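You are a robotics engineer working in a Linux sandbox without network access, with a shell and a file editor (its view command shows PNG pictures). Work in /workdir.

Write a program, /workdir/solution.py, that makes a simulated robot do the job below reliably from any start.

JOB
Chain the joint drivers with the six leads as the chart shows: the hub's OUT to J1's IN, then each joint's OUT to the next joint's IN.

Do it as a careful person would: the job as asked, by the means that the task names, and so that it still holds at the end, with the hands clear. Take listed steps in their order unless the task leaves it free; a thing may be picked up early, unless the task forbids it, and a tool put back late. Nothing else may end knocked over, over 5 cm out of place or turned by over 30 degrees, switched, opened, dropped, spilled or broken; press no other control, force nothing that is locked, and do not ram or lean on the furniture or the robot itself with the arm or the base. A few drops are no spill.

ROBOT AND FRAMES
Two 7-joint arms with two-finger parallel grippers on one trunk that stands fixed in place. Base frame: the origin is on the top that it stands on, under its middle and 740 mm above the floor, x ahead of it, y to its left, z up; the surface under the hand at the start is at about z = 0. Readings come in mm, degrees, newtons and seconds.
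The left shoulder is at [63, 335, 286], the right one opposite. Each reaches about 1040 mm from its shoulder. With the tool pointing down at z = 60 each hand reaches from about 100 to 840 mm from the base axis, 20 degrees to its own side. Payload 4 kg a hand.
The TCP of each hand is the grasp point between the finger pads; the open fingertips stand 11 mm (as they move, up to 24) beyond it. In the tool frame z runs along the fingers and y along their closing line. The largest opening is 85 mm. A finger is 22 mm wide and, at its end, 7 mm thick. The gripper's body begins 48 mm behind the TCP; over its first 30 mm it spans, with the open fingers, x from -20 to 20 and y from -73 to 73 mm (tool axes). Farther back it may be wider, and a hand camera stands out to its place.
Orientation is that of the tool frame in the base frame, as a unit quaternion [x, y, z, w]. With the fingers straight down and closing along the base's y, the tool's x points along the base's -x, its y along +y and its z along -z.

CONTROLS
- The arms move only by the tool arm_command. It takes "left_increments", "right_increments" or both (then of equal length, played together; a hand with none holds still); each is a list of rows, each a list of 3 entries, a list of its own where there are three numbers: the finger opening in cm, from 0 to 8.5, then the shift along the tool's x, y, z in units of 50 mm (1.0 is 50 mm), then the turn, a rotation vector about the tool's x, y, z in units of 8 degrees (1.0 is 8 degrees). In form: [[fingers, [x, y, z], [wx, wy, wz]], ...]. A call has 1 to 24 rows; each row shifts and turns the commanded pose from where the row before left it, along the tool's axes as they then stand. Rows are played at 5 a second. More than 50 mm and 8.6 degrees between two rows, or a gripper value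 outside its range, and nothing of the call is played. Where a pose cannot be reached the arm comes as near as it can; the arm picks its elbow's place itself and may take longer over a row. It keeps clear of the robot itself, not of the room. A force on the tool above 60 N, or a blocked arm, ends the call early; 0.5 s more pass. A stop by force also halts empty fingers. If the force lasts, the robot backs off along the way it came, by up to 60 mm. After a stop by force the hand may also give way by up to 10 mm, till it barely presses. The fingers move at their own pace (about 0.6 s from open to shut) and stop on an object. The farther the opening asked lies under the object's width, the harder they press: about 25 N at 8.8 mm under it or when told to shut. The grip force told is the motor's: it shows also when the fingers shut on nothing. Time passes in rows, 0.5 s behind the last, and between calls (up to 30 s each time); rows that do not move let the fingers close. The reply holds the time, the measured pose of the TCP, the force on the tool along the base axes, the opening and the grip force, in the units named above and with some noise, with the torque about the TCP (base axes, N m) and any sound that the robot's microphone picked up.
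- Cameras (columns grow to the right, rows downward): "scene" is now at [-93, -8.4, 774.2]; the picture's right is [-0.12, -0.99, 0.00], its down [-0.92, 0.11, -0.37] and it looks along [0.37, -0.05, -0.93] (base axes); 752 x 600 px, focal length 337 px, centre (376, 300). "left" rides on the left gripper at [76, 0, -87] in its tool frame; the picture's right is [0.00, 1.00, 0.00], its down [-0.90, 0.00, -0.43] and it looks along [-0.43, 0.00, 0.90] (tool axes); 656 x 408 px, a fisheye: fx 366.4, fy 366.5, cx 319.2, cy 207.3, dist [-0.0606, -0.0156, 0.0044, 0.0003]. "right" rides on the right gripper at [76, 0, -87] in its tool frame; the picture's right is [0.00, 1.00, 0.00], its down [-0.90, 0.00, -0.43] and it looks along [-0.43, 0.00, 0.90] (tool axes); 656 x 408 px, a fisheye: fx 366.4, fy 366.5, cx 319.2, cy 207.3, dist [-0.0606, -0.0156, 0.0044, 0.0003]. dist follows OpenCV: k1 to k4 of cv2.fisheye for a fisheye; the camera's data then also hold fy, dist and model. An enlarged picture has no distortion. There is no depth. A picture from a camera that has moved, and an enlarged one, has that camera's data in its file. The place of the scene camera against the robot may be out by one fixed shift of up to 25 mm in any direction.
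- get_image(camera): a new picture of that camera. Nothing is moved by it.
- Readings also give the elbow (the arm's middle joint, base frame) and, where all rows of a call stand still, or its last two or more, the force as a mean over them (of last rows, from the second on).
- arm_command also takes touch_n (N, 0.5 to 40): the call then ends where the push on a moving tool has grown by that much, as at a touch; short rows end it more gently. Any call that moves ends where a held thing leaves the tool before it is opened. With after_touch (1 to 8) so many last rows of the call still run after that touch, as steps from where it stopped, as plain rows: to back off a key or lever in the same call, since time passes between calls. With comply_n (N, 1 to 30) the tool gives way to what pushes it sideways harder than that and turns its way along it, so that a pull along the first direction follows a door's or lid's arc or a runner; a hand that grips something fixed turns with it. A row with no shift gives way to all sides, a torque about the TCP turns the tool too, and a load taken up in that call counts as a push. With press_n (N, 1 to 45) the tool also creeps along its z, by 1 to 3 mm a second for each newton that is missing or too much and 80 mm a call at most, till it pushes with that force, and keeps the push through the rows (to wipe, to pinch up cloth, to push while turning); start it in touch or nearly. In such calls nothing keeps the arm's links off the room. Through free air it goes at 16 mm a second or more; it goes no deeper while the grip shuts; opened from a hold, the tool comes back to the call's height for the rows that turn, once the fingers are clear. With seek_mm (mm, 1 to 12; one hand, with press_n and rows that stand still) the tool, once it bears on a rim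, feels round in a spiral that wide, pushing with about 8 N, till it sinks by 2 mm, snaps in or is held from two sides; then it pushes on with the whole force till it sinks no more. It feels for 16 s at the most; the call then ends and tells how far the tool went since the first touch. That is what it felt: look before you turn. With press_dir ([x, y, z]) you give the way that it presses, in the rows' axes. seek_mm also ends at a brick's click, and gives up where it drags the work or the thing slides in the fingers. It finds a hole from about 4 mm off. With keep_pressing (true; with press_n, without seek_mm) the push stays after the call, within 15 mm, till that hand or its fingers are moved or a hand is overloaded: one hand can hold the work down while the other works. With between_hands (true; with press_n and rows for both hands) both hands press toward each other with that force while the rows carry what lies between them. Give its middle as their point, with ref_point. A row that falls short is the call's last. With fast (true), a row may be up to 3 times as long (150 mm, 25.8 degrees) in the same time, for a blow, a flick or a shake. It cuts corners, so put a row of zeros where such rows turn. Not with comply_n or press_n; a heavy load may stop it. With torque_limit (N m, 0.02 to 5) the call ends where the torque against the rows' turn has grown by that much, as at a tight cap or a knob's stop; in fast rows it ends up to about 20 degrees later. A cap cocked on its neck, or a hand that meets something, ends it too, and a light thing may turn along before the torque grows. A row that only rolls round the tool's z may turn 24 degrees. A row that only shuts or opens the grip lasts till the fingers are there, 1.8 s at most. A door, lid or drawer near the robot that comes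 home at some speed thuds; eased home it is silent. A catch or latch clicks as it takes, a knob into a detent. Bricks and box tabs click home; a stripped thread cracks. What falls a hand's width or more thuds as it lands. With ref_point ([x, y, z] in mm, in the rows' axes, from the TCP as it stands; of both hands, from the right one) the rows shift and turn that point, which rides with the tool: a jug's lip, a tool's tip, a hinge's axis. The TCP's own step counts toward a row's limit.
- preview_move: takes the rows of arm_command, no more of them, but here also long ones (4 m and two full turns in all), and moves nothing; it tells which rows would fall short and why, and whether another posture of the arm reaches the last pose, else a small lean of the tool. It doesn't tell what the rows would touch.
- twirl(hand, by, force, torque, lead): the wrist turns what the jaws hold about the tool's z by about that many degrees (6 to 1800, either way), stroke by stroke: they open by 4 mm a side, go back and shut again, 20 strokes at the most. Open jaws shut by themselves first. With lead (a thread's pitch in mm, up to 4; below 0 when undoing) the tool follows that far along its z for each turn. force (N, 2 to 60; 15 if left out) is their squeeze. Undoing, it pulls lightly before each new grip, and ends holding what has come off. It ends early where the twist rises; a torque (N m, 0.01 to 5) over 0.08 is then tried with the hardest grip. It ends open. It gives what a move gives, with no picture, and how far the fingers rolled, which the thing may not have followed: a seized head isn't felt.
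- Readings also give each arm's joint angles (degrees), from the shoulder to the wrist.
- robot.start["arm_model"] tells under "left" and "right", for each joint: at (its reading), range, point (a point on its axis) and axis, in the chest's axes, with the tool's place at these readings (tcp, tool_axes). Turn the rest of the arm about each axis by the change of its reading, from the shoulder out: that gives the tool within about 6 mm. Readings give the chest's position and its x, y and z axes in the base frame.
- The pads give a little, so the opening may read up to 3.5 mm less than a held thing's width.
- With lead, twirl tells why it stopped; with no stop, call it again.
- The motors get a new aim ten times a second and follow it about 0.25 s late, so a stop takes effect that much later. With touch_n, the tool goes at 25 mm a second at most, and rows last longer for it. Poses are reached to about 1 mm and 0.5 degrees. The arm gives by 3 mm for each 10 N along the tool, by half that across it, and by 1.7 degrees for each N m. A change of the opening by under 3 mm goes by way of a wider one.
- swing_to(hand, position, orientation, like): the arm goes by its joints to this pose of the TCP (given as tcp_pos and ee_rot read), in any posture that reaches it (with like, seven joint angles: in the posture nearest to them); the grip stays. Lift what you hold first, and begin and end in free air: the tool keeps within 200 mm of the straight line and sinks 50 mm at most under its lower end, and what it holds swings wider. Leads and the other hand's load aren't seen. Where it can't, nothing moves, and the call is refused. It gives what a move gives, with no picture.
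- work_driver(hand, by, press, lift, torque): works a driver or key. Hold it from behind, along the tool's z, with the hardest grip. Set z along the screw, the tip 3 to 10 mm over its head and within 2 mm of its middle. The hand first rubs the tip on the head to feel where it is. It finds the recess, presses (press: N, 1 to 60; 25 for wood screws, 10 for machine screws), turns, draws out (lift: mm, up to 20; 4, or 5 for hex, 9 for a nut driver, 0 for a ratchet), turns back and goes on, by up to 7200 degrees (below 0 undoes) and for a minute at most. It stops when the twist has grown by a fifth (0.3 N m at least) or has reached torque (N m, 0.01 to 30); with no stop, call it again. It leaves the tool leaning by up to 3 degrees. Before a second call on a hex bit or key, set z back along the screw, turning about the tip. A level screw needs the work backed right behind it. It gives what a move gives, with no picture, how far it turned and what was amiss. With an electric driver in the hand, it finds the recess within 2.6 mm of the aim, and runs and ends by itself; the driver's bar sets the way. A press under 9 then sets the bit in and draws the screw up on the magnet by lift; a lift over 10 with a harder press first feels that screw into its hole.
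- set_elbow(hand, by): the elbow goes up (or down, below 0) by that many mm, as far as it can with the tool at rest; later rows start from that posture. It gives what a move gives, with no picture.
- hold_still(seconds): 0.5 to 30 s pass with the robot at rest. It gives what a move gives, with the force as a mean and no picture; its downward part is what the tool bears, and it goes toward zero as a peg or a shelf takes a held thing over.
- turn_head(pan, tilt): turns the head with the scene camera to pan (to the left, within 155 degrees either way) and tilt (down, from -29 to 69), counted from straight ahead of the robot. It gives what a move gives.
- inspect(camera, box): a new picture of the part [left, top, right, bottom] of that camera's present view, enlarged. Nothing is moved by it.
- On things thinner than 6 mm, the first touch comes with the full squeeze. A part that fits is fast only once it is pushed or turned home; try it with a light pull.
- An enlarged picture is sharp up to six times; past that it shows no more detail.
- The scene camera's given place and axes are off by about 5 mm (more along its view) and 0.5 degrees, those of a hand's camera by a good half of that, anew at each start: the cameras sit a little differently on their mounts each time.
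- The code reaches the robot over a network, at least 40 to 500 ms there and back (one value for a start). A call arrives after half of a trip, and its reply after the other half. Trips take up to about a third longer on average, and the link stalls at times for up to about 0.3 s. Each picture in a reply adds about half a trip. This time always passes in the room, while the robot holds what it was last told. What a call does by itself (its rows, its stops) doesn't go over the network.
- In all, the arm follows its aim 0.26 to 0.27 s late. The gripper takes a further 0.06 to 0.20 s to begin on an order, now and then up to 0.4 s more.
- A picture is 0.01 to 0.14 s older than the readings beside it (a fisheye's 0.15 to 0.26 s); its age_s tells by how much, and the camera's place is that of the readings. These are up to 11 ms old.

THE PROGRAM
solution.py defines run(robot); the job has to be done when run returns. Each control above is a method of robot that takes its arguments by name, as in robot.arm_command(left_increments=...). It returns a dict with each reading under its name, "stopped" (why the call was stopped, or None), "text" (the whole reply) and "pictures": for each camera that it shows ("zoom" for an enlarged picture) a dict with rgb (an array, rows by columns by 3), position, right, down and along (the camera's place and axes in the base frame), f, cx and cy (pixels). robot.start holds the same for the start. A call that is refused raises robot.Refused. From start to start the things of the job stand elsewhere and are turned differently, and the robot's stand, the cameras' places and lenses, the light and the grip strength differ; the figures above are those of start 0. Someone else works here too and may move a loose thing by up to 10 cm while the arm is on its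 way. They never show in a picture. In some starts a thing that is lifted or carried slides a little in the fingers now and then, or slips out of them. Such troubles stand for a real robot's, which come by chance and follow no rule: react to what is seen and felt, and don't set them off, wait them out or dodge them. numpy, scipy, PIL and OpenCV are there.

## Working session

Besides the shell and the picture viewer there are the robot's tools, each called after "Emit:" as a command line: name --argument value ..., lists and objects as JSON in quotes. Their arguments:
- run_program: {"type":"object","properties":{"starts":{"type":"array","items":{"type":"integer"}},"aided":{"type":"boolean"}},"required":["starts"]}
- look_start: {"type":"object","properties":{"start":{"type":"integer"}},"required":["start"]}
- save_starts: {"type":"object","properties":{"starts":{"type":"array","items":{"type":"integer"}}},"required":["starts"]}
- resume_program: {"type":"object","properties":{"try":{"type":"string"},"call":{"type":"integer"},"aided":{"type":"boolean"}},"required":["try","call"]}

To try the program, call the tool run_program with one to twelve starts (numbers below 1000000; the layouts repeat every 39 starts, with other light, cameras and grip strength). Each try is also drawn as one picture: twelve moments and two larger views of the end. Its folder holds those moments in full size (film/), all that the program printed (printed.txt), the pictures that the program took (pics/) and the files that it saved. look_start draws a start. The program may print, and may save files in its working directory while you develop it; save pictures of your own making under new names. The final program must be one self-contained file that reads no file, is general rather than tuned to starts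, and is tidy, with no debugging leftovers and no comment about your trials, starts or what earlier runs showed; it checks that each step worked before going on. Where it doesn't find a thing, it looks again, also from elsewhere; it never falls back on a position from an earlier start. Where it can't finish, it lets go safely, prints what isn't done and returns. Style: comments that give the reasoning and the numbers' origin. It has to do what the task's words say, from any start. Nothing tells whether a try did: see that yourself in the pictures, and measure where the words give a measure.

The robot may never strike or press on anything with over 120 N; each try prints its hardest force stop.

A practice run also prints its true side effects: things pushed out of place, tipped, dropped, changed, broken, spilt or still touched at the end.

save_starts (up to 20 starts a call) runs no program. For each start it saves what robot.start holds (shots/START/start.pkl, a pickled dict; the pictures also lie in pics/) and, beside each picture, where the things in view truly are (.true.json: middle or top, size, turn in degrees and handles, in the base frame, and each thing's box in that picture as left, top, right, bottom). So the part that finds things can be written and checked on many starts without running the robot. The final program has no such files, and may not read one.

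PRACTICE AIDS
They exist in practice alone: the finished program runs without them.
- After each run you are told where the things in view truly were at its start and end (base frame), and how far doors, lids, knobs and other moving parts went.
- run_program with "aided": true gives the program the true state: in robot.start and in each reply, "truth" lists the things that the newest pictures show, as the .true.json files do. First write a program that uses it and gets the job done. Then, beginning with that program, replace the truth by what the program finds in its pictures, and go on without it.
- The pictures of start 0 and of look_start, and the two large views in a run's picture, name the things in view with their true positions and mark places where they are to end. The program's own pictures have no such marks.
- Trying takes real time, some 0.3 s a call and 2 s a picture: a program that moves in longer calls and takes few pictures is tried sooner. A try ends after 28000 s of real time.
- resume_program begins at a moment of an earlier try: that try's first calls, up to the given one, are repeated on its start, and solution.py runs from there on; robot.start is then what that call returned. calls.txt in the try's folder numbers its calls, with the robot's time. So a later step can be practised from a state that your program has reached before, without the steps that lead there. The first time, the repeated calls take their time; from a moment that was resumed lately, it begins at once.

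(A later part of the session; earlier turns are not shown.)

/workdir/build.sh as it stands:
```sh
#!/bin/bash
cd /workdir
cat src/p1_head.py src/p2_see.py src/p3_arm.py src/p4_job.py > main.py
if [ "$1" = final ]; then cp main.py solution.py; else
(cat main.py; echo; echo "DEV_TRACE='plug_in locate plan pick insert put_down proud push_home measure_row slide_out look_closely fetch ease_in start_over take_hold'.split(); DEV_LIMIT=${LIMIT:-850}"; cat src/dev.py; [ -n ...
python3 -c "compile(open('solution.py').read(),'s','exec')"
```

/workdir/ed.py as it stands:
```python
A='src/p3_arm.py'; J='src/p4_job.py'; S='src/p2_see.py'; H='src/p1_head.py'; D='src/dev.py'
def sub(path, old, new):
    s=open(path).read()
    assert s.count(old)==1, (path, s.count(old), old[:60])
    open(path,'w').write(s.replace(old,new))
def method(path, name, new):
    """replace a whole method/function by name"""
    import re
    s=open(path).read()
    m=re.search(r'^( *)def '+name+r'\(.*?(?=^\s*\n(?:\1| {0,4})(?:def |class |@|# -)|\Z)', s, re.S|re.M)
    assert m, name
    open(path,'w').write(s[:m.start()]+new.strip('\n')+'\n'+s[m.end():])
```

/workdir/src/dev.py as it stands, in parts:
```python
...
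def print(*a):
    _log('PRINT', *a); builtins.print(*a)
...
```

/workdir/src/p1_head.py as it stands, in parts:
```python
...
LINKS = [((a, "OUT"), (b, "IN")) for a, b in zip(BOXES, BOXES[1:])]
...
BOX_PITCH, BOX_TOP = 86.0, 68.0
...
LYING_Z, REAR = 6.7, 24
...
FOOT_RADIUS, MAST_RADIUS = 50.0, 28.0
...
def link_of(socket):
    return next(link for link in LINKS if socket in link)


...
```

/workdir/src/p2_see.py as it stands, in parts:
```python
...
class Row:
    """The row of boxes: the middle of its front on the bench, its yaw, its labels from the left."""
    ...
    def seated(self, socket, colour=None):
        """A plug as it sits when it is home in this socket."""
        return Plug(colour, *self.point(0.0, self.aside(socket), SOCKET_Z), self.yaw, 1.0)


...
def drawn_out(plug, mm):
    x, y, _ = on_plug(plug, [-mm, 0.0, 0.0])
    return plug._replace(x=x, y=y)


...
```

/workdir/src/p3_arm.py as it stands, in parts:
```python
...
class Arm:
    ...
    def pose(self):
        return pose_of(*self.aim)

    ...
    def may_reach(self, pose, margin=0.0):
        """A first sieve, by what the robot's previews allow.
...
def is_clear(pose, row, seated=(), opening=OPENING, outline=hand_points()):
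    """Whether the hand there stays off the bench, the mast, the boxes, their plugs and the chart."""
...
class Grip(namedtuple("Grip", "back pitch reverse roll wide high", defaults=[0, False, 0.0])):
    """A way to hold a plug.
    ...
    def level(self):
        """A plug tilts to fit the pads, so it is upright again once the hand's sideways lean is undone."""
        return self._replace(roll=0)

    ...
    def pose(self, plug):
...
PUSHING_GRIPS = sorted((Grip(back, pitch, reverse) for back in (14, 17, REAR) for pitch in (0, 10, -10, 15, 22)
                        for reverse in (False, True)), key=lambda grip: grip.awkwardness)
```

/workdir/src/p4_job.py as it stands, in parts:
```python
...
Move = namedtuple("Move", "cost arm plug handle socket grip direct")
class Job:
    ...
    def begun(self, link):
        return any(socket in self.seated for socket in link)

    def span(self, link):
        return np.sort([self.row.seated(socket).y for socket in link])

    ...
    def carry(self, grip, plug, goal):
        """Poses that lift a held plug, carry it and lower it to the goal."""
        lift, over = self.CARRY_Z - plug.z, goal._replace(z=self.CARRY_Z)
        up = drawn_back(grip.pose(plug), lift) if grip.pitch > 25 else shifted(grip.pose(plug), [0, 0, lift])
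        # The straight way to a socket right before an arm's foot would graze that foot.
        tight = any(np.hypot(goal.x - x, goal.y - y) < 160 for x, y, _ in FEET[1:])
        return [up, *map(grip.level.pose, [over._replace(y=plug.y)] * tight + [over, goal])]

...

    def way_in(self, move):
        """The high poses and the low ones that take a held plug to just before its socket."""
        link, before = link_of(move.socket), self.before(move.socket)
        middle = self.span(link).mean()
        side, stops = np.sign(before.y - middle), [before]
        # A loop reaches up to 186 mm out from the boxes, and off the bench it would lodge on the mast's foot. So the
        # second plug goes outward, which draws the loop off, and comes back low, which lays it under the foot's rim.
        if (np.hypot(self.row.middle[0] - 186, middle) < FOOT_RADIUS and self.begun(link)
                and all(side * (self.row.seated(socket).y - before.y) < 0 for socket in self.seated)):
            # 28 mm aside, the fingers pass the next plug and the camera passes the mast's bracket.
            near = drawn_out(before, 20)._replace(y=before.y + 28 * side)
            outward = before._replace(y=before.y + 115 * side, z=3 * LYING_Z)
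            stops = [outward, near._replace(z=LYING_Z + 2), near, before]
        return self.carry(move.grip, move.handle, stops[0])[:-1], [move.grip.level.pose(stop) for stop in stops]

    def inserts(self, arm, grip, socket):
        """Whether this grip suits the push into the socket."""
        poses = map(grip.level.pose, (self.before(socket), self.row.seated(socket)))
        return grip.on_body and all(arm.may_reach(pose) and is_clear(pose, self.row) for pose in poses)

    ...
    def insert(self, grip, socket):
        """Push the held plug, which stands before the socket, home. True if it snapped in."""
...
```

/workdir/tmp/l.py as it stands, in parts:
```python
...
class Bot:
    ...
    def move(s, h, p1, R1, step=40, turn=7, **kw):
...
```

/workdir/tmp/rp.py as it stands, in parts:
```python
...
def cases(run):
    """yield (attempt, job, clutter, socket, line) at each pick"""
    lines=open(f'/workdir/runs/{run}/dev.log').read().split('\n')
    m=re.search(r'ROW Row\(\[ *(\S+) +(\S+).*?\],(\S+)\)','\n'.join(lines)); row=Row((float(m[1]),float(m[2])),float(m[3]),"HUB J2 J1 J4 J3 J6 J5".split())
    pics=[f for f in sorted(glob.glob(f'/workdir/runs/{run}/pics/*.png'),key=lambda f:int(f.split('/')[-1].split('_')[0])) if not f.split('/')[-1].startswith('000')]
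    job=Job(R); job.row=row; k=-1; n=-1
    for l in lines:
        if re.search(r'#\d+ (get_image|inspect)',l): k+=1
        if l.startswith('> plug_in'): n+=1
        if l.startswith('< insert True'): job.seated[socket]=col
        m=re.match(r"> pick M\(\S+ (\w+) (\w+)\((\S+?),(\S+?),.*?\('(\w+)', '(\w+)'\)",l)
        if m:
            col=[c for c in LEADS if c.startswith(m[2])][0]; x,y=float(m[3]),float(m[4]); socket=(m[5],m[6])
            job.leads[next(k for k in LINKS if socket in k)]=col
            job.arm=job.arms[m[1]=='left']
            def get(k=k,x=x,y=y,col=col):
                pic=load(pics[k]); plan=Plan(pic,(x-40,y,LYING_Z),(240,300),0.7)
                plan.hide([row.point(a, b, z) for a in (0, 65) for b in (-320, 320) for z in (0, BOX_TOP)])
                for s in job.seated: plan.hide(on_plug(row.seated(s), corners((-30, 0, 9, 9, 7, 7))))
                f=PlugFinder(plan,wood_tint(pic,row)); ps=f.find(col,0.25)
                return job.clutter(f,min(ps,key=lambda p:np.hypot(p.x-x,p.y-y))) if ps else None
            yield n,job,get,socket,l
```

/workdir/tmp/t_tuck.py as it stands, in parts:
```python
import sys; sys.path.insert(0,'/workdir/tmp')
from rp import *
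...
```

```bash
cd /workdir && cat tmp/e3.py tmp/e4.py tmp/e5.py | head -150; ls runs | tail -30
```

```text
from ed import *
sub(A, '''    @property
    def opening(self):
        # A plug's place''', '''    @property
    def level(self):
        """A plug tilts to fit the pads, so it is upright again once the hand's sideways lean is undone."""
        return self._replace(roll=0)

    @property
    def opening(self):
        # A plug's place''')
sub(J, "# Only a hand that leans sideways gets at a plug beyond an arm's foot; the plug tilts to fit it.",
       "# Only a hand that leans sideways gets at a plug beyond an arm's foot.")
method(J, 'carry', '''    def carry(self, grip, plug, goal, height=CARRY_Z):
        """Poses that lift a held plug, carry it and lower it to the goal."""
        lift, over = height - plug.z, goal._replace(z=height)
        up = drawn_back(grip.pose(plug), lift) if grip.pitch > 25 else shifted(grip.pose(plug), [0, 0, lift])
        # The straight way to a socket right before an arm's foot would graze that foot.
        tight = any(np.hypot(goal.x - x, goal.y - y) < 160 for x, y, _ in FEET[1:])
        return [up, *map(grip.level.pose, [over._replace(y=plug.y)] * tight + [over, goal])]
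''')
method(J, 'inserts', '''    def inserts(self, arm, grip, socket):
        """Whether this grip suits the push into the socket."""
        poses = map(grip.level.pose, (self.before(socket), self.row.seated(socket)))
        return grip.on_body and all(arm.may_reach(pose) and is_clear(pose, self.row) for pose in poses)
''')
sub(J, "+ [grip.pose(self.row.seated(socket))]\n            way = arm.route(*path)", "+ [grip.level.pose(self.row.seated(socket))]\n            way = arm.route(*path)")
sub(J, "leans = [grip] + [grip._replace(pitch=pitch) for pitch in (22, 10) if 0 < grip.pitch - pitch <= 30]",
       "leans = {grip, grip.level} | {grip.level._replace(pitch=p) for p in (22, 10) if 0 < grip.pitch - p <= 30}")
sub(J, "options = [(cost(spot) + (grip.pitch - lean.pitch) / 15, spot, lean)", "options = [(cost(spot) + (grip.pitch - lean.pitch) / 15 + abs(lean.roll) / 5, spot, lean)")
sub(J, "if max(gap(spot, plug), gap(spot, twin)) < 220 and self.gets_at(arm, lean, spot)", "if gap(spot, twin) < 220 and self.gets_at(arm, lean, spot)")
sub(J, '''        _, arm, plug, handle, socket, grip, direct = move
        other, self.hands, self.effort = link[socket == link[0]], self.arms, 0.0
        side = np.sign(self.row.aside(other) - self.row.aside(socket))
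        # With the inner socket filled first, the other plug would be pushed toward an arm's foot.
        direct = direct and side * self.span(link).mean() < 0

''', '''        _, arm, plug, handle, socket, _, direct = move
        grip, other, self.hands, self.effort = move.grip.level, link[socket == link[0]], self.arms, 0.0
        side = np.sign(self.row.aside(other) - self.row.aside(socket))

''')
sub(J, '''        def cost(spot):
            total = sum(self.handiness(*landing)''', '''        # With the inner socket filled first, the other plug may be pushed too close to an arm's foot.
        if direct and side * self.span(link).mean() > 0:
            direct = self.handiness(*landings(self.before(socket)._replace(z=LYING_Z))[0]) < self.UNHANDY

        def cost(spot):
            total = sum(self.handiness(*landing)''')
sub(J, "lift = [self.carry(grip, handle, top)[0], grip.pose(top)]", "lift = [self.carry(move.grip, handle, top)[0], grip.pose(top)]")
sub(J, "arm.go(lift[0], grip.pose(handle._replace(z=LYING_Z + 3)), step=5, touch_n=7)", "arm.go(lift[0], move.grip.pose(handle._replace(z=LYING_Z + 3)), step=5, touch_n=7)")
sub(J, "return move._replace(plug=low, handle=low)", "return move._replace(plug=low, handle=low, grip=grip)")
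sub(J, "if self.gets_at(arm, grip, spot, 12)), 25)", "if self.gets_at(arm, grip, spot, 12)), self.UNHANDY)")
sub(J, '''    PATIENCE = 110.0
''', '''    PATIENCE = 110.0
    # The cost of a spot from which no single grip takes a plug to its socket.
    UNHANDY = 25.0
''')
sub(J, '''        # Hanging also undoes a twist or a heap.
        whole = far or self.effort > self.PATIENCE
        planned, _ =''', '''        stuck = self.effort > self.PATIENCE
        planned, _ =''')
sub(J, '''        move = self.pick(move, way)
        self.finish(''', '''        # Hanging also undoes a twist or a heap, and gets the other plug out from behind an arm's foot.
        whole = far or stuck or bool(move.grip.roll and twins)
        move = self.pick(move, way)
        self.finish(''')
sub(J, '''            self.put_down(move._replace(plug=here, handle=here), around, self.loose[colour][0] if whole else twin)''',
'''            move = move._replace(plug=here, handle=here, grip=grip.level)
            self.put_down(move, around, self.loose[colour][0] if whole else twin)''')
sub(J, "        if self.take_to_socket(move):\n", "        if self.take_to_socket(move, link):\n")
sub(J, "self.take_to_socket(move))", "self.take_to_socket(move, link))")
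method(J, 'take_to_socket', '''    def take_to_socket(self, move, link):
        """Carry the held plug to its socket and push it home. True if it snapped in."""
        arm, grip, before = move.arm, move.grip.level, self.before(move.socket)
        # A loop reaches up to 186 mm out from the boxes. If that is as far as the mast, it would lodge on the mast's
        # foot when it is lifted, so its plug stays low unless there is a seated one to pass.
        by_mast = np.hypot(self.row.middle[0] - 186, self.span(link).mean()) < FOOT_RADIUS
        low, high = sorted((move.handle.y, before.y))
        free = not any(low - 20 < self.row.seated(socket).y < high + 20 for socket in self.seated)
        *across, end = self.carry(move.grip, move.handle, before, SOCKET_Z if by_mast and free else self.CARRY_Z)
        return (arm.go(*across, step=20) and arm.go(end, step=5, touch_n=7)
                and arm.width > 10 and self.insert(grip, move.socket))
''')
from ed import *
method(J, 'carry', '''    def carry(self, grip, plug, goal):
        """Poses that lift a held plug, carry it and lower it to the goal."""
        lift, over = self.CARRY_Z - plug.z, goal._replace(z=self.CARRY_Z)
        up = drawn_back(grip.pose(plug), lift) if grip.pitch > 25 else shifted(grip.pose(plug), [0, 0, lift])
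        # The straight way to a socket right before an arm's foot would graze that foot.
        tight = any(np.hypot(goal.x - x, goal.y - y) < 160 for x, y, _ in FEET[1:])
        return [up, *map(grip.level.pose, [over._replace(y=plug.y)] * tight + [over, goal])]
''')
method(J, 'take_to_socket', '''    def take_to_socket(self, move, link):
        """Carry the held plug to its socket and push it home. True if it snapped in."""
        arm, grip = move.arm, move.grip.level
        *across, end = self.tuck(move, link) or self.carry(move.grip, move.handle, self.before(move.socket))
        return (arm.go(*across, step=20) and arm.go(end, step=5, touch_n=7)
                and arm.width > 10 and self.insert(grip, move.socket))

    def tuck(self, move, link):
        """A way to the socket for a lead whose loop reaches a foot of the robot, or None.

        Off the bench the loop would lodge against that foot. So the plug first slides along the bench, to where
        the loop lies under the foot's rim.
        """
        # A loop reaches up to 186 mm out from the boxes.
        tip, before = (self.row.middle[0] - 186, self.span(link).mean(), 0), self.before(move.socket)
        if np.linalg.norm(np.subtract(FEET, tip), axis=1).min() > FOOT_RADIUS or not set(link) & set(self.seated):
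            return None
        back, grip = drawn_out(before, 30), move.grip.level
        path = [move.grip.pose(move.handle._replace(z=LYING_Z + 2)),
                *map(grip.pose, (back._replace(z=LYING_Z + 2), back, before))]
        slide = move.arm.steps(path[:2], 10, 10)
        return path if all(is_clear(p, self.row, self.seated) for p in slide) and move.arm.allows(*path) else None
''')
sub(J, '''        options = [(spot, path) for spot in self.spots(plug.colour) if gap(spot, self.before(socket)) < 200
                   for path in descents(spot) if all(map(arm.may_reach, path))]''',
'''        options = [(spot, path) for spot in self.spots(plug.colour)
                   if gap(spot, self.before(socket)) < 200 or not direct
                   for path in descents(spot) if all(map(arm.may_reach, path))]''')
sub(J, "rolls = (0, -10, 10, -18, 18) if back < 15 and not wide else (0,)", "rolls = (0, -10, 10, -18, 18) if back <= 20 and not wide else (0,)")
from ed import *
method(J, 'take_to_socket', '''    def take_to_socket(self, move, link):
        """Carry the held plug to its socket and push it home. True if it snapped in."""
        arm, grip = move.arm, move.grip.level
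        *across, end = self.carry(move.grip, move.handle, self.before(move.socket))
        slide = self.tuck(move, link)
        return ((arm.go(*slide, step=5, touch_n=7) if slide else arm.go(*across, step=20))
                and arm.go(end, step=5, touch_n=7) and arm.width > 10 and self.insert(grip, move.socket))
''')
method(J, 'tuck', '''    def tuck(self, move, link):
        """The way for a lead's second plug if its loop will reach the mast, else None.

        Off the bench the loop lodges on the mast's foot. So the plug slides outward, which draws the loop off,
        and back along the bench, which leaves it lying under the foot's rim.
        """
        # A loop reaches up to 186 mm out from the boxes.
        middle, before = self.span(link).mean(), self.before(move.socket)
        if np.hypot(self.row.middle[0] - 186, middle) > FOOT_RADIUS or not set(link) & set(self.seated):
            return None
        side, low = np.sign(before.y - middle), LYING_Z + 2
        for back in (20, 10, 0):
            near = drawn_out(before, back)._replace(y=before.y + 16 * side)
            slide = [move.handle._replace(z=low), before._replace(y=before.y + 115 * side, z=low), near._replace(z=low)]
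            path = [*map(move.grip.level.pose, slide + [near])]
            if (all(is_clear(pose, self.row, self.seated) for pose in move.arm.steps(path[:3], 10, 10))
                    and move.arm.allows(*path)):
                return path
        return None
029_start39
029_start41
029_start42
029_start44
029_start55
029_start57
029_start64
029_start70
029_start73
029_start91
029_start99
030_start104
030_start105
030_start109
030_start138
030_start152
030_start177
030_start21
030_start216
030_start60
030_start99
031_start138
031_start177
031_start21
031_start216
031_start60
032_start138
032_start21
032_start216
032_start60
```

```bash
cd /workdir && cat > tmp/e8.py <<'EOF'
from ed import *
method(J, 'way_in', '''    def way_in(self, move):
        """The high poses and the low ones that take a held plug to just before its socket."""
        link, before = link_of(move.socket), self.before(move.socket)
        right, left = self.span(link)
        middle = (left + right) / 2
        side, stops = np.sign(before.y - middle), [before]
        # The loop between neighbouring boxes reaches 186 mm out; off the bench it would lodge on the mast's foot. So
        # the second plug goes outward, which draws the loop off, and comes back low, which lays it under the foot's rim.
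        by_mast = left - right < 1.5 * BOX_PITCH and np.hypot(self.row.middle[0] - 186, middle) < FOOT_RADIUS
        if by_mast and self.begun(link) and all(side * (self.row.seated(s).y - before.y) < 0 for s in self.seated):
            # 28 mm aside, the fingers pass the next plug and the camera passes the mast's bracket.
            near = drawn_out(before, 20)._replace(y=before.y + 28 * side)
            outward = before._replace(y=before.y + 115 * side, z=3 * LYING_Z)
            stops = [outward, near._replace(z=LYING_Z + 2), near, before]
        return self.carry(move.grip, move.handle, stops[0])[:-1], [move.grip.level.pose(stop) for stop in stops]
'''.replace("So\n        # the second plug goes outward, which draws the loop off, and comes back low, which lays it under the foot's rim.", "So\n        # the second plug goes outward, which draws the loop off, and comes back low, which lays it under that foot."))
EOF
PYTHONPATH=. python3 tmp/e8.py && awk 'length>120{print FILENAME": "FNR": "length}' src/p*.py; LIMIT=2200 ./build.sh && cp src/* bak/src_033/ && cat > tmp/chk.py <<'EOF'
import sys; sys.path.insert(0,'/workdir/tmp'); sys.path.insert(0,'/workdir')
from rp import *
for face,ry in ((218,-110),(218,-60),(218,-10),(268,-110)):
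    job=Job(R); job.row=Row((face,ry),0.0,"HUB J2 J1 J4 J3 J6 J5".split())
    for link in LINKS:
        for a,b in (link,link[::-1]):
            job.seated={s:'white' for l in LINKS[:LINKS.index(link)] for s in l}; job.seated[a]='blue'
            p=job.row.seated(b,'blue')._replace(x=face-60,z=LYING_Z)
            hi,lo=job.way_in(Move(0,job.arms[0],p,p,b,Grip(14,0,False),True))
            if len(lo)>1:
                print(face,ry,b,[np.round(q.point) for q in hi+lo])
                for arm in job.arms:
                    for g in PUSHING_GRIPS[:8]:
                        hi,lo=job.way_in(Move(0,arm,p,p,b,g,True))
                        print(arm.hand,g[:3],job.inserts(arm,g,b),[arm.may_reach(q) for q in lo],[is_clear(q,job.row,job.seated) for q in lo])
EOF
python3 tmp/chk.py
```

```text
218 -110 ('J1', 'OUT') [array([144., -42.,  94.]), array([ 187., -157.,   94.]), array([ 187., -157.,   42.]), array([167., -70.,  30.]), array([167., -70.,  62.]), array([187., -42.,  62.])]
right (14, 0, False) True [np.False_, np.True_, np.True_, np.True_] [True, True, True, True]
right (17, 0, False) True [np.False_, np.True_, np.True_, np.True_] [True, True, True, True]
right (14, 10, False) False [np.True_, np.True_, np.True_, np.True_] [True, True, True, True]
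right (14, -10, False) True [np.False_, np.True_, np.True_, np.True_] [True, True, True, True]
right (14, 15, False) False [np.True_, np.True_, np.True_, np.True_] [False, True, True, True]
right (17, 10, False) True [np.True_, np.True_, np.True_, np.True_] [True, True, True, True]
right (17, -10, False) True [np.False_, np.True_, np.True_, np.True_] [True, True, True, True]
right (24, 0, False) True [np.False_, np.True_, np.True_, np.True_] [True, True, True, True]
left (14, 0, False) True [np.True_, np.True_, np.True_, np.True_] [True, True, True, True]
left (17, 0, False) True [np.True_, np.True_, np.True_, np.True_] [True, True, True, True]
left (14, 10, False) False [np.True_, np.True_, np.True_, np.True_] [True, True, True, True]
left (14, -10, False) True [np.True_, np.True_, np.True_, np.True_] [True, True, True, True]
left (14, 15, False) False [np.True_, np.True_, np.True_, np.True_] [False, True, True, True]
left (17, 10, False) True [np.True_, np.True_, np.True_, np.True_] [True, True, True, True]
left (17, -10, False) True [np.True_, np.True_, np.True_, np.True_] [True, True, True, True]
left (24, 0, False) True [np.True_, np.True_, np.True_, np.True_] [True, True, True, True]
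```

Emit:
run_program --starts '[255,294,333,372,411,400,425,398,416,417,403,399]'

```text
start 255: the program ran to its end; ended at 1559 s after 1156 calls; force stops 0; side effects: bus red lead is still touched; picture: runs/033_start255/film.png
truly, at the start (base frame, mm): red lead middle [62.0, 138.0, 3.0]; red plug middle [132.0, 221.0, 7.0], turned -54.0 degrees; red plug middle [162.0, 179.0, 7.0], turned -54.0 degrees; white lead middle [-19.0, 47.0, 3.0]; white plug middle [88.0, 65.0, 7.0], turned -95.0 degrees; white plug middle [84.0, 14.0, 7.0], turned -95.0 degrees; blue lead middle [34.0, -111.0, 4.0]; blue plug middle [106.0, -31.0, 7.0], turned -53.0 degrees; blue plug middle [136.0, -73.0, 7.0], turned -58.0 degrees; yellow lead middle [66.0, -163.0, 4.0]; yellow plug middle [173.0, -137.0, 7.0], turned -86.0 degrees; yellow plug middle [168.0, -186.0, 7.0], turned -91.0 degrees; green lead middle [60.0, -249.0, 3.0]; green plug middle [168.0, -233.0, 7.0], turned -93.0 degrees; green plug middle [161.0, -284.0, 7.0], turned -98.0 degrees; purple lead middle [60.0, -397.0, 3.0]
truly, at the end (base frame, mm): red lead middle [122.0, -341.0, 34.0]; red plug middle [206.0, -264.0, 41.0], turned 90.0 degrees; red plug middle [207.0, -386.0, 40.0], turned -90.0 degrees; white lead middle [109.0, 70.0, 21.0]; white plug middle [207.0, 147.0, 40.0], turned -88.0 degrees; white plug middle [207.0, -6.0, 40.0], turned -90.0 degrees; blue lead middle [106.0, 22.0, 22.0]; blue plug middle [207.0, 80.0, 40.0], turned -90.0 degrees; blue plug middle [205.0, -42.0, 41.0], turned -90.0 degrees; yellow lead middle [133.0, -67.0, 28.0]; yellow plug middle [207.0, -178.0, 40.0], turned -90.0 degrees; yellow plug middle [207.0, 44.0, 40.0], turned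 -90.0 degrees; green lead middle [107.0, -152.0, 20.0]; green plug middle [207.0, -92.0, 40.0], turned -90.0 degrees; green plug middle [207.0, -214.0, 40.0], turned -90.0 degrees; purple lead middle [121.0, -239.0, 25.0]
The chain is complete.
seated 12 pops 1 t 1558 put_down:13 plug_in:30 insert:13 slide_out:6 fetch:3 start_over:1 tried 30

start 294: the program ran to its end; ended at 2241 s after 1410 calls; force stops 0; side effects: none; picture: runs/033_start294/film.png
truly, at the start (base frame, mm): red lead middle [62.0, 138.0, 3.0]; red plug middle [132.0, 221.0, 7.0], turned -54.0 degrees; red plug middle [162.0, 179.0, 7.0], turned -54.0 degrees; white lead middle [-19.0, 47.0, 3.0]; white plug middle [88.0, 65.0, 7.0], turned -95.0 degrees; white plug middle [84.0, 14.0, 7.0], turned -95.0 degrees; blue lead middle [34.0, -111.0, 4.0]; blue plug middle [106.0, -31.0, 7.0], turned -53.0 degrees; blue plug middle [136.0, -73.0, 7.0], turned -58.0 degrees; yellow lead middle [66.0, -163.0, 4.0]; yellow plug middle [173.0, -137.0, 7.0], turned -86.0 degrees; yellow plug middle [168.0, -186.0, 7.0], turned -91.0 degrees; green lead middle [60.0, -249.0, 3.0]; green plug middle [168.0, -233.0, 7.0], turned -93.0 degrees; green plug middle [161.0, -284.0, 7.0], turned -98.0 degrees; purple lead middle [60.0, -397.0, 3.0]
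truly, at the end (base frame, mm): red lead middle [59.0, 143.0, 3.0]; red plug middle [132.0, 222.0, 7.0], turned -58.0 degrees; red plug middle [162.0, 179.0, 7.0], turned -54.0 degrees; white lead middle [110.0, 72.0, 20.0]; white plug middle [207.0, 148.0, 40.0], turned -90.0 degrees; white plug middle [207.0, -6.0, 40.0], turned -90.0 degrees; blue lead middle [117.0, -3.0, 20.0]; blue plug middle [207.0, 80.0, 40.0], turned -89.0 degrees; blue plug middle [206.0, -42.0, 39.0], turned -92.0 degrees; yellow lead middle [121.0, -55.0, 21.0]; yellow plug middle [206.0, -177.0, 39.0], turned 86.0 degrees; yellow plug middle [207.0, 44.0, 40.0], turned 91.0 degrees; green lead middle [110.0, -142.0, 16.0]; green plug middle [207.0, -92.0, 40.0], turned -90.0 degrees; green plug middle [206.0, -213.0, 40.0], turned -93.0 degrees; purple lead middle [17.0, -115.0, 8.0]
Stopped: dev time limit
Not plugged: J4 OUT, J5 IN, J5 OUT, J6 IN
seated 8 pops 7 t 2240 put_down:24 plug_in:33 insert:15 slide_out:3 fetch:7 start_over:6 tried 33

start 333: the program ran to its end; ended at 2033 s after 1306 calls; force stops 0; side effects: bus red lead is still touched; picture: runs/033_start333/film.png
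truly, at the start (base frame, mm): red lead middle [62.0, 138.0, 3.0]; red plug middle [132.0, 221.0, 7.0], turned -54.0 degrees; red plug middle [162.0, 179.0, 7.0], turned -54.0 degrees; white lead middle [-19.0, 47.0, 3.0]; white plug middle [88.0, 65.0, 7.0], turned -95.0 degrees; white plug middle [84.0, 14.0, 7.0], turned -95.0 degrees; blue lead middle [34.0, -111.0, 4.0]; blue plug middle [106.0, -31.0, 7.0], turned -53.0 degrees; blue plug middle [136.0, -73.0, 7.0], turned -58.0 degrees; yellow lead middle [66.0, -163.0, 4.0]; yellow plug middle [173.0, -137.0, 7.0], turned -86.0 degrees; yellow plug middle [168.0, -186.0, 7.0], turned -91.0 degrees; green lead middle [60.0, -249.0, 3.0]; green plug middle [168.0, -233.0, 7.0], turned -93.0 degrees; green plug middle [161.0, -284.0, 7.0], turned -98.0 degrees; purple lead middle [60.0, -397.0, 3.0]
truly, at the end (base frame, mm): red lead middle [125.0, -285.0, 29.0]; red plug middle [207.0, -264.0, 40.0], turned -90.0 degrees; red plug middle [207.0, -386.0, 40.0], turned -91.0 degrees; white lead middle [110.0, 71.0, 21.0]; white plug middle [207.0, 148.0, 40.0], turned -90.0 degrees; white plug middle [207.0, -6.0, 40.0], turned -90.0 degrees; blue lead middle [109.0, 3.0, 28.0]; blue plug middle [207.0, 80.0, 40.0], turned -88.0 degrees; blue plug middle [207.0, -43.0, 40.0], turned -88.0 degrees; yellow lead middle [140.0, -62.0, 30.0]; yellow plug middle [207.0, -178.0, 40.0], turned -91.0 degrees; yellow plug middle [207.0, 44.0, 40.0], turned 90.0 degrees; green lead middle [113.0, -166.0, 20.0]; green plug middle [207.0, -92.0, 40.0], turned -90.0 degrees; green plug middle [206.0, -214.0, 40.0], turned -91.0 degrees; purple lead middle [120.0, -233.0, 21.0]
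The chain is complete.
seated 12 pops 3 t 2032 put_down:8 plug_in:38 insert:15 slide_out:12 fetch:5 start_over:3 tried 38

start 372: the program ran to its end; ended at 1383 s after 871 calls; force stops 0; side effects: bus red lead is still touched; picture: runs/033_start372/film.png
truly, at the start (base frame, mm): red lead middle [62.0, 138.0, 3.0]; red plug middle [132.0, 221.0, 7.0], turned -54.0 degrees; red plug middle [162.0, 179.0, 7.0], turned -54.0 degrees; white lead middle [-18.0, 47.0, 3.0]; white plug middle [88.0, 65.0, 7.0], turned -95.0 degrees; white plug middle [84.0, 13.0, 7.0], turned -95.0 degrees; blue lead middle [34.0, -111.0, 4.0]; blue plug middle [106.0, -31.0, 7.0], turned -53.0 degrees; blue plug middle [136.0, -73.0, 7.0], turned -58.0 degrees; yellow lead middle [66.0, -163.0, 4.0]; yellow plug middle [173.0, -137.0, 7.0], turned -86.0 degrees; yellow plug middle [168.0, -186.0, 7.0], turned -91.0 degrees; green lead middle [60.0, -249.0, 3.0]; green plug middle [168.0, -234.0, 7.0], turned -93.0 degrees; green plug middle [161.0, -284.0, 7.0], turned -98.0 degrees; purple lead middle [60.0, -397.0, 3.0]
truly, at the end (base frame, mm): red lead middle [126.0, -337.0, 32.0]; red plug middle [207.0, -264.0, 40.0], turned -90.0 degrees; red plug middle [207.0, -386.0, 40.0], turned -90.0 degrees; white lead middle [110.0, 71.0, 21.0]; white plug middle [207.0, 148.0, 40.0], turned -89.0 degrees; white plug middle [207.0, -6.0, 40.0], turned -90.0 degrees; blue lead middle [123.0, 19.0, 34.0]; blue plug middle [207.0, 80.0, 40.0], turned -90.0 degrees; blue plug middle [207.0, -42.0, 40.0], turned -89.0 degrees; yellow lead middle [184.0, -99.0, 47.0]; yellow plug middle [206.0, -177.0, 40.0], turned -91.0 degrees; yellow plug middle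 [205.0, 43.0, 40.0], turned -86.0 degrees; green lead middle [107.0, -153.0, 20.0]; green plug middle [207.0, -92.0, 40.0], turned -90.0 degrees; green plug middle [207.0, -214.0, 40.0], turned -90.0 degrees; purple lead middle [121.0, -241.0, 25.0]
The chain is complete.
seated 12 pops 1 t 1382 put_down:7 plug_in:26 insert:13 slide_out:9 push_home:1 fetch:2 tried 26

start 411: the program ran to its end; ended at 1504 s after 1054 calls; force stops 0; side effects: bus red lead is still touched; picture: runs/033_start411/film.png
truly, at the start (base frame, mm): red lead middle [62.0, 138.0, 3.0]; red plug middle [132.0, 221.0, 7.0], turned -54.0 degrees; red plug middle [162.0, 179.0, 7.0], turned -54.0 degrees; white lead middle [-18.0, 47.0, 3.0]; white plug middle [88.0, 65.0, 7.0], turned -95.0 degrees; white plug middle [84.0, 13.0, 7.0], turned -95.0 degrees; blue lead middle [34.0, -111.0, 4.0]; blue plug middle [106.0, -31.0, 7.0], turned -53.0 degrees; blue plug middle [136.0, -73.0, 7.0], turned -58.0 degrees; yellow lead middle [66.0, -163.0, 4.0]; yellow plug middle [173.0, -137.0, 7.0], turned -86.0 degrees; yellow plug middle [168.0, -186.0, 7.0], turned -91.0 degrees; green lead middle [60.0, -249.0, 3.0]; green plug middle [168.0, -234.0, 7.0], turned -93.0 degrees; green plug middle [161.0, -284.0, 7.0], turned -98.0 degrees; purple lead middle [60.0, -397.0, 3.0]
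truly, at the end (base frame, mm): red lead middle [125.0, -347.0, 34.0]; red plug middle [207.0, -264.0, 40.0], turned 90.0 degrees; red plug middle [204.0, -386.0, 41.0], turned -89.0 degrees; white lead middle [110.0, 70.0, 21.0]; white plug middle [207.0, 148.0, 40.0], turned -90.0 degrees; white plug middle [207.0, -6.0, 40.0], turned -90.0 degrees; blue lead middle [108.0, 5.0, 26.0]; blue plug middle [207.0, 80.0, 40.0], turned -90.0 degrees; blue plug middle [206.0, -42.0, 40.0], turned -90.0 degrees; yellow lead middle [155.0, -75.0, 31.0]; yellow plug middle [206.0, 44.0, 41.0], turned -90.0 degrees; yellow plug middle [207.0, -178.0, 40.0], turned -90.0 degrees; green lead middle [107.0, -152.0, 20.0]; green plug middle [207.0, -92.0, 40.0], turned -90.0 degrees; green plug middle [207.0, -214.0, 40.0], turned -90.0 degrees; purple lead middle [121.0, -243.0, 25.0]
The chain is complete.
seated 12 pops 1 t 1504 put_down:10 plug_in:29 insert:13 slide_out:5 fetch:3 start_over:1 tried 29

start 400: the program ran to its end; ended at 2224 s after 2061 calls; force stops 0; side effects: none; picture: runs/033_start400/film.png
truly, at the start (base frame, mm): red lead middle [15.0, 230.0, 3.0]; red plug middle [120.0, 254.0, 7.0], turned -91.0 degrees; red plug middle [120.0, 202.0, 7.0], turned -91.0 degrees; white lead middle [-16.0, 51.0, 3.0]; white plug middle [69.0, 118.0, 7.0], turned -66.0 degrees; white plug middle [90.0, 71.0, 7.0], turned -66.0 degrees; blue lead middle [71.0, 50.0, 8.0]; blue plug middle [175.0, 66.0, 7.0], turned -93.0 degrees; blue plug middle [173.0, 14.0, 7.0], turned -93.0 degrees; yellow lead middle [70.0, -60.0, 3.0]; yellow plug middle [176.0, -83.0, 7.0], turned -116.0 degrees; yellow plug middle [153.0, -130.0, 7.0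], turned -116.0 degrees; green lead middle [-15.0, -187.0, 3.0]; green plug middle [93.0, -182.0, 7.0], turned -102.0 degrees; green plug middle [83.0, -233.0, 7.0], turned -102.0 degrees; purple lead middle [52.0, -342.0, 3.0]
truly, at the end (base frame, mm): red lead middle [151.0, -233.0, 26.0]; red plug middle [207.0, -336.0, 41.0], turned 90.0 degrees; red plug middle [118.0, -206.0, 8.0], turned 180.0 degrees; white lead middle [110.0, 118.0, 19.0]; white plug middle [207.0, 197.0, 39.0], turned -88.0 degrees; white plug middle [207.0, 44.0, 40.0], turned -90.0 degrees; blue lead middle [107.0, 74.0, 23.0]; blue plug middle [207.0, 130.0, 40.0], turned -90.0 degrees; blue plug middle [207.0, 8.0, 40.0], turned -90.0 degrees; yellow lead middle [120.0, -17.0, 24.0]; yellow plug middle [207.0, 94.0, 40.0], turned -90.0 degrees; yellow plug middle [207.0, -128.0, 40.0], turned -90.0 degrees; green lead middle [107.0, -103.0, 21.0]; green plug middle [207.0, -42.0, 40.0], turned -90.0 degrees; green plug middle [207.0, -164.0, 40.0], turned -90.0 degrees; purple lead middle [121.0, -197.0, 28.0]
Stopped: dev time limit
Not plugged: J6 IN
seated 11 pops 2 t 2223 insert:13 plug_in:33 slide_out:5 put_down:10 fetch:5 start_over:2 tried 34

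start 425: the program ran to its end; ended at 976 s after 567 calls; force stops 0; side effects: none; picture: runs/033_start425/film.png
truly, at the start (base frame, mm): red lead middle [27.0, 213.0, 3.0]; red plug middle [135.0, 217.0, 7.0], turned -102.0 degrees; red plug middle [125.0, 166.0, 7.0], turned -102.0 degrees; white lead middle [18.0, 57.0, 3.0]; white plug middle [110.0, 114.0, 7.0], turned -73.0 degrees; white plug middle [126.0, 64.0, 7.0], turned -73.0 degrees; blue lead middle [-15.0, -33.0, 3.0]; blue plug middle [84.0, 11.0, 7.0], turned -80.0 degrees; blue plug middle [94.0, -40.0, 7.0], turned -80.0 degrees; yellow lead middle [73.0, -76.0, 3.0]; yellow plug middle [180.0, -47.0, 7.0], turned -96.0 degrees; yellow plug middle [175.0, -98.0, 7.0], turned -96.0 degrees; green lead middle [37.0, -149.0, 3.0]; green plug middle [145.0, -161.0, 7.0], turned -111.0 degrees; green plug middle [126.0, -210.0, 7.0], turned -111.0 degrees; purple lead middle [66.0, -266.0, 3.0]
truly, at the end (base frame, mm): red lead middle [108.0, -275.0, 20.0]; red plug middle [207.0, -214.0, 40.0], turned -90.0 degrees; red plug middle [207.0, -336.0, 41.0], turned -90.0 degrees; white lead middle [109.0, 123.0, 21.0]; white plug middle [207.0, 198.0, 40.0], turned -90.0 degrees; white plug middle [207.0, 45.0, 40.0], turned -92.0 degrees; blue lead middle [106.0, 68.0, 21.0]; blue plug middle [207.0, 130.0, 40.0], turned -90.0 degrees; blue plug middle [207.0, 8.0, 40.0], turned -90.0 degrees; yellow lead middle [120.0, -20.0, 25.0]; yellow plug middle [207.0, 94.0, 40.0], turned -90.0 degrees; yellow plug middle [207.0, -128.0, 40.0], turned -90.0 degrees; green lead middle [107.0, -103.0, 21.0]; green plug middle [207.0, -42.0, 40.0], turned -90.0 degrees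; green plug middle [207.0, -164.0, 40.0], turned -90.0 degrees; purple lead middle [119.0, -189.0, 26.0]
The chain is complete.
seated 12 pops 0 t 975 insert:12 plug_in:20 put_down:4 slide_out:2 fetch:1 tried 20

start 398: the program ran to its end; ended at 1121 s after 693 calls; force stops 0; side effects: none; picture: runs/033_start398/film.png
truly, at the start (base frame, mm): red lead middle [65.0, 200.0, 3.0]; red plug middle [156.0, 259.0, 7.0], turned -71.0 degrees; red plug middle [173.0, 210.0, 7.0], turned -71.0 degrees; white lead middle [-47.0, 115.0, 3.0]; white plug middle [54.0, 154.0, 7.0], turned -83.0 degrees; white plug middle [60.0, 102.0, 7.0], turned -83.0 degrees; blue lead middle [-10.0, 25.0, 3.0]; blue plug middle [92.0, 61.0, 7.0], turned -84.0 degrees; blue plug middle [97.0, 9.0, 7.0], turned -84.0 degrees; yellow lead middle [31.0, -91.0, 3.0]; yellow plug middle [108.0, -29.0, 7.0], turned -73.0 degrees; yellow plug middle [147.0, -74.0, 7.0], turned -72.0 degrees; green lead middle [25.0, -139.0, 5.0]; green plug middle [133.0, -152.0, 7.0], turned -108.0 degrees; green plug middle [118.0, -189.0, 7.0], turned -107.0 degrees; purple lead middle [52.0, -330.0, 3.0]
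truly, at the end (base frame, mm): red lead middle [108.0, -227.0, 18.0]; red plug middle [207.0, -164.0, 40.0], turned -90.0 degrees; red plug middle [207.0, -286.0, 40.0], turned -90.0 degrees; white lead middle [109.0, 172.0, 21.0]; white plug middle [207.0, 248.0, 40.0], turned -90.0 degrees; white plug middle [206.0, 95.0, 40.0], turned -93.0 degrees; blue lead middle [106.0, 119.0, 22.0]; blue plug middle [207.0, 180.0, 40.0], turned -90.0 degrees; blue plug middle [207.0, 58.0, 40.0], turned -91.0 degrees; yellow lead middle [119.0, 33.0, 26.0]; yellow plug middle [207.0, 144.0, 40.0], turned -90.0 degrees; yellow plug middle [207.0, -78.0, 40.0], turned -90.0 degrees; green lead middle [107.0, -52.0, 22.0]; green plug middle [207.0, 8.0, 40.0], turned -90.0 degrees; green plug middle [207.0, -114.0, 41.0], turned -91.0 degrees; purple lead middle [119.0, -139.0, 28.0]
The chain is complete.
seated 12 pops 0 t 1120 insert:12 plug_in:19 put_down:6 slide_out:1 fetch:1 tried 19

start 416: the program ran to its end; ended at 809 s after 510 calls; force stops 0; side effects: none; picture: runs/033_start416/film.png
truly, at the start (base frame, mm): red lead middle [-2.0, 260.0, 3.0]; red plug middle [107.0, 259.0, 7.0], turned -104.0 degrees; red plug middle [94.0, 209.0, 7.0], turned -104.0 degrees; white lead middle [47.0, 103.0, 3.0]; white plug middle [142.0, 155.0, 7.0], turned -75.0 degrees; white plug middle [155.0, 105.0, 7.0], turned -75.0 degrees; blue lead middle [40.0, 35.0, 4.0]; blue plug middle [146.0, 63.0, 7.0], turned -88.0 degrees; blue plug middle [144.0, 11.0, 7.0], turned -91.0 degrees; yellow lead middle [12.0, -20.0, 4.0]; yellow plug middle [115.0, -38.0, 7.0], turned -114.0 degrees; yellow plug middle [103.0, -84.0, 7.0], turned -113.0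 degrees; green lead middle [24.0, -170.0, 3.0]; green plug middle [125.0, -129.0, 7.0], turned -82.0 degrees; green plug middle [132.0, -181.0, 7.0], turned -82.0 degrees; purple lead middle [61.0, -298.0, 3.0]
truly, at the end (base frame, mm): red lead middle [108.0, -226.0, 18.0]; red plug middle [207.0, -164.0, 40.0], turned -90.0 degrees; red plug middle [207.0, -286.0, 40.0], turned -90.0 degrees; white lead middle [110.0, 173.0, 21.0]; white plug middle [207.0, 248.0, 40.0], turned -90.0 degrees; white plug middle [207.0, 94.0, 40.0], turned -90.0 degrees; blue lead middle [118.0, 118.0, 23.0]; blue plug middle [207.0, 180.0, 40.0], turned -89.0 degrees; blue plug middle [207.0, 58.0, 40.0], turned -90.0 degrees; yellow lead middle [120.0, 39.0, 25.0]; yellow plug middle [207.0, 144.0, 40.0], turned -90.0 degrees; yellow plug middle [207.0, -78.0, 40.0], turned -91.0 degrees; green lead middle [107.0, -52.0, 22.0]; green plug middle [207.0, 8.0, 40.0], turned -90.0 degrees; green plug middle [207.0, -114.0, 40.0], turned -90.0 degrees; purple lead middle [119.0, -139.0, 28.0]
The chain is complete.
seated 12 pops 0 t 808 insert:12 plug_in:13 put_down:1 fetch:1 tried 13

start 417: the program ran to its end; ended at 737 s after 402 calls; force stops 0; side effects: none; picture: runs/033_start417/film.png
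truly, at the start (base frame, mm): red lead middle [19.0, 95.0, 5.0]; red plug middle [98.0, 172.0, 7.0], turned -62.0 degrees; red plug middle [129.0, 113.0, 7.0], turned -66.0 degrees; white lead middle [23.0, 56.0, 5.0]; white plug middle [135.0, 48.0, 7.0], turned -107.0 degrees; white plug middle [111.0, 0.0, 7.0], turned -106.0 degrees; blue lead middle [121.0, 56.0, 3.0]; blue plug middle [224.0, 23.0, 7.0], turned -121.0 degrees; blue plug middle [197.0, -21.0, 7.0], turned -121.0 degrees; yellow lead middle [119.0, -154.0, 3.0]; yellow plug middle [217.0, -107.0, 7.0], turned -79.0 degrees; yellow plug middle [228.0, -158.0, 7.0], turned -79.0 degrees; green lead middle [104.0, -255.0, 3.0]; green plug middle [202.0, -210.0, 7.0], turned -80.0 degrees; green plug middle [212.0, -261.0, 7.0], turned -80.0 degrees; purple lead middle [121.0, -416.0, 3.0]
truly, at the end (base frame, mm): red lead middle [158.0, -328.0, 19.0]; red plug middle [257.0, -264.0, 40.0], turned -90.0 degrees; red plug middle [257.0, -386.0, 40.0], turned -90.0 degrees; white lead middle [159.0, 72.0, 23.0]; white plug middle [257.0, 148.0, 40.0], turned -90.0 degrees; white plug middle [257.0, -6.0, 40.0], turned -90.0 degrees; blue lead middle [157.0, 19.0, 21.0]; blue plug middle [257.0, 80.0, 40.0], turned -90.0 degrees; blue plug middle [257.0, -42.0, 40.0], turned -90.0 degrees; yellow lead middle [169.0, -68.0, 25.0]; yellow plug middle [257.0, 44.0, 41.0], turned -89.0 degrees; yellow plug middle [257.0, -178.0, 40.0], turned -90.0 degrees; green lead middle [157.0, -153.0, 21.0]; green plug middle [257.0, -92.0, 40.0], turned -90.0 degrees; green plug middle [257.0, -214.0, 40.0], turned -90.0 degrees; purple lead middle [169.0, -239.0, 27.0]
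The chain is complete.
seated 12 pops 0 t 736 insert:12 plug_in:14 put_down:2 fetch:1 tried 14

start 403: the program ran to its end; ended at 798 s after 581 calls; force stops 0; side effects: none; picture: runs/033_start403/film.png
truly, at the start (base frame, mm): red lead middle [32.0, 277.0, 3.0]; red plug middle [140.0, 268.0, 7.0], turned -109.0 degrees; red plug middle [123.0, 219.0, 7.0], turned -109.0 degrees; white lead middle [42.0, 127.0, 3.0]; white plug middle [141.0, 173.0, 7.0], turned -79.0 degrees; white plug middle [150.0, 121.0, 7.0], turned -79.0 degrees; blue lead middle [-20.0, 43.0, 3.0]; blue plug middle [87.0, 63.0, 7.0], turned -93.0 degrees; blue plug middle [84.0, 11.0, 7.0], turned -93.0 degrees; yellow lead middle [52.0, -35.0, 3.0]; yellow plug middle [154.0, 9.0, 7.0], turned -85.0 degrees; yellow plug middle [158.0, -43.0, 7.0], turned -85.0 degrees; green lead middle [60.0, -193.0, 3.0]; green plug middle [142.0, -122.0, 7.0], turned -63.0 degrees; green plug middle [165.0, -169.0, 7.0], turned -64.0 degrees; purple lead middle [17.0, -255.0, 4.0]
truly, at the end (base frame, mm): red lead middle [108.0, -226.0, 19.0]; red plug middle [207.0, -164.0, 40.0], turned -90.0 degrees; red plug middle [207.0, -286.0, 40.0], turned -90.0 degrees; white lead middle [110.0, 172.0, 22.0]; white plug middle [207.0, 248.0, 40.0], turned -90.0 degrees; white plug middle [207.0, 94.0, 40.0], turned -90.0 degrees; blue lead middle [106.0, 117.0, 22.0]; blue plug middle [207.0, 180.0, 40.0], turned -90.0 degrees; blue plug middle [207.0, 58.0, 40.0], turned -90.0 degrees; yellow lead middle [119.0, 31.0, 26.0]; yellow plug middle [207.0, 144.0, 40.0], turned -90.0 degrees; yellow plug middle [207.0, -78.0, 40.0], turned -90.0 degrees; green lead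 middle [106.0, -53.0, 21.0]; green plug middle [207.0, 8.0, 39.0], turned -90.0 degrees; green plug middle [207.0, -114.0, 40.0], turned -90.0 degrees; purple lead middle [119.0, -139.0, 28.0]
The chain is complete.
seated 12 pops 0 t 797 insert:12 plug_in:16 put_down:4 fetch:1 tried 16

start 399: the program ran to its end; ended at 1337 s after 804 calls; force stops 0; side effects: none; picture: runs/033_start399/film.png
truly, at the start (base frame, mm): red lead middle [-85.0, 176.0, 3.0]; red plug middle [22.0, 195.0, 7.0], turned -93.0 degrees; red plug middle [19.0, 143.0, 7.0], turned -94.0 degrees; white lead middle [31.0, 133.0, 3.0]; white plug middle [135.0, 165.0, 7.0], turned -87.0 degrees; white plug middle [138.0, 113.0, 7.0], turned -87.0 degrees; blue lead middle [47.0, 28.0, 4.0]; blue plug middle [146.0, 74.0, 7.0], turned -79.0 degrees; blue plug middle [156.0, 23.0, 7.0], turned -82.0 degrees; yellow lead middle [30.0, -38.0, 4.0]; yellow plug middle [135.0, -14.0, 7.0], turned -93.0 degrees; yellow plug middle [135.0, -66.0, 7.0], turned -90.0 degrees; green lead middle [42.0, -149.0, 3.0]; green plug middle [151.0, -145.0, 7.0], turned -102.0 degrees; green plug middle [139.0, -196.0, 7.0], turned -102.0 degrees; purple lead middle [59.0, -317.0, 3.0]
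truly, at the end (base frame, mm): red lead middle [109.0, -226.0, 17.0]; red plug middle [207.0, -164.0, 40.0], turned -90.0 degrees; red plug middle [207.0, -286.0, 40.0], turned -90.0 degrees; white lead middle [110.0, 170.0, 20.0]; white plug middle [207.0, 248.0, 40.0], turned -90.0 degrees; white plug middle [207.0, 94.0, 40.0], turned -90.0 degrees; blue lead middle [107.0, 116.0, 21.0]; blue plug middle [207.0, 180.0, 40.0], turned -90.0 degrees; blue plug middle [207.0, 58.0, 40.0], turned -90.0 degrees; yellow lead middle [120.0, 33.0, 23.0]; yellow plug middle [207.0, 144.0, 40.0], turned -89.0 degrees; yellow plug middle [207.0, -78.0, 40.0], turned -91.0 degrees; green lead middle [106.0, -51.0, 22.0]; green plug middle [207.0, 8.0, 40.0], turned -90.0 degrees; green plug middle [206.0, -113.0, 41.0], turned -93.0 degrees; purple lead middle [118.0, -138.0, 27.0]
The chain is complete.
seated 12 pops 0 t 1336 insert:16 plug_in:23 put_down:6 slide_out:1 fetch:1 tried 23
```

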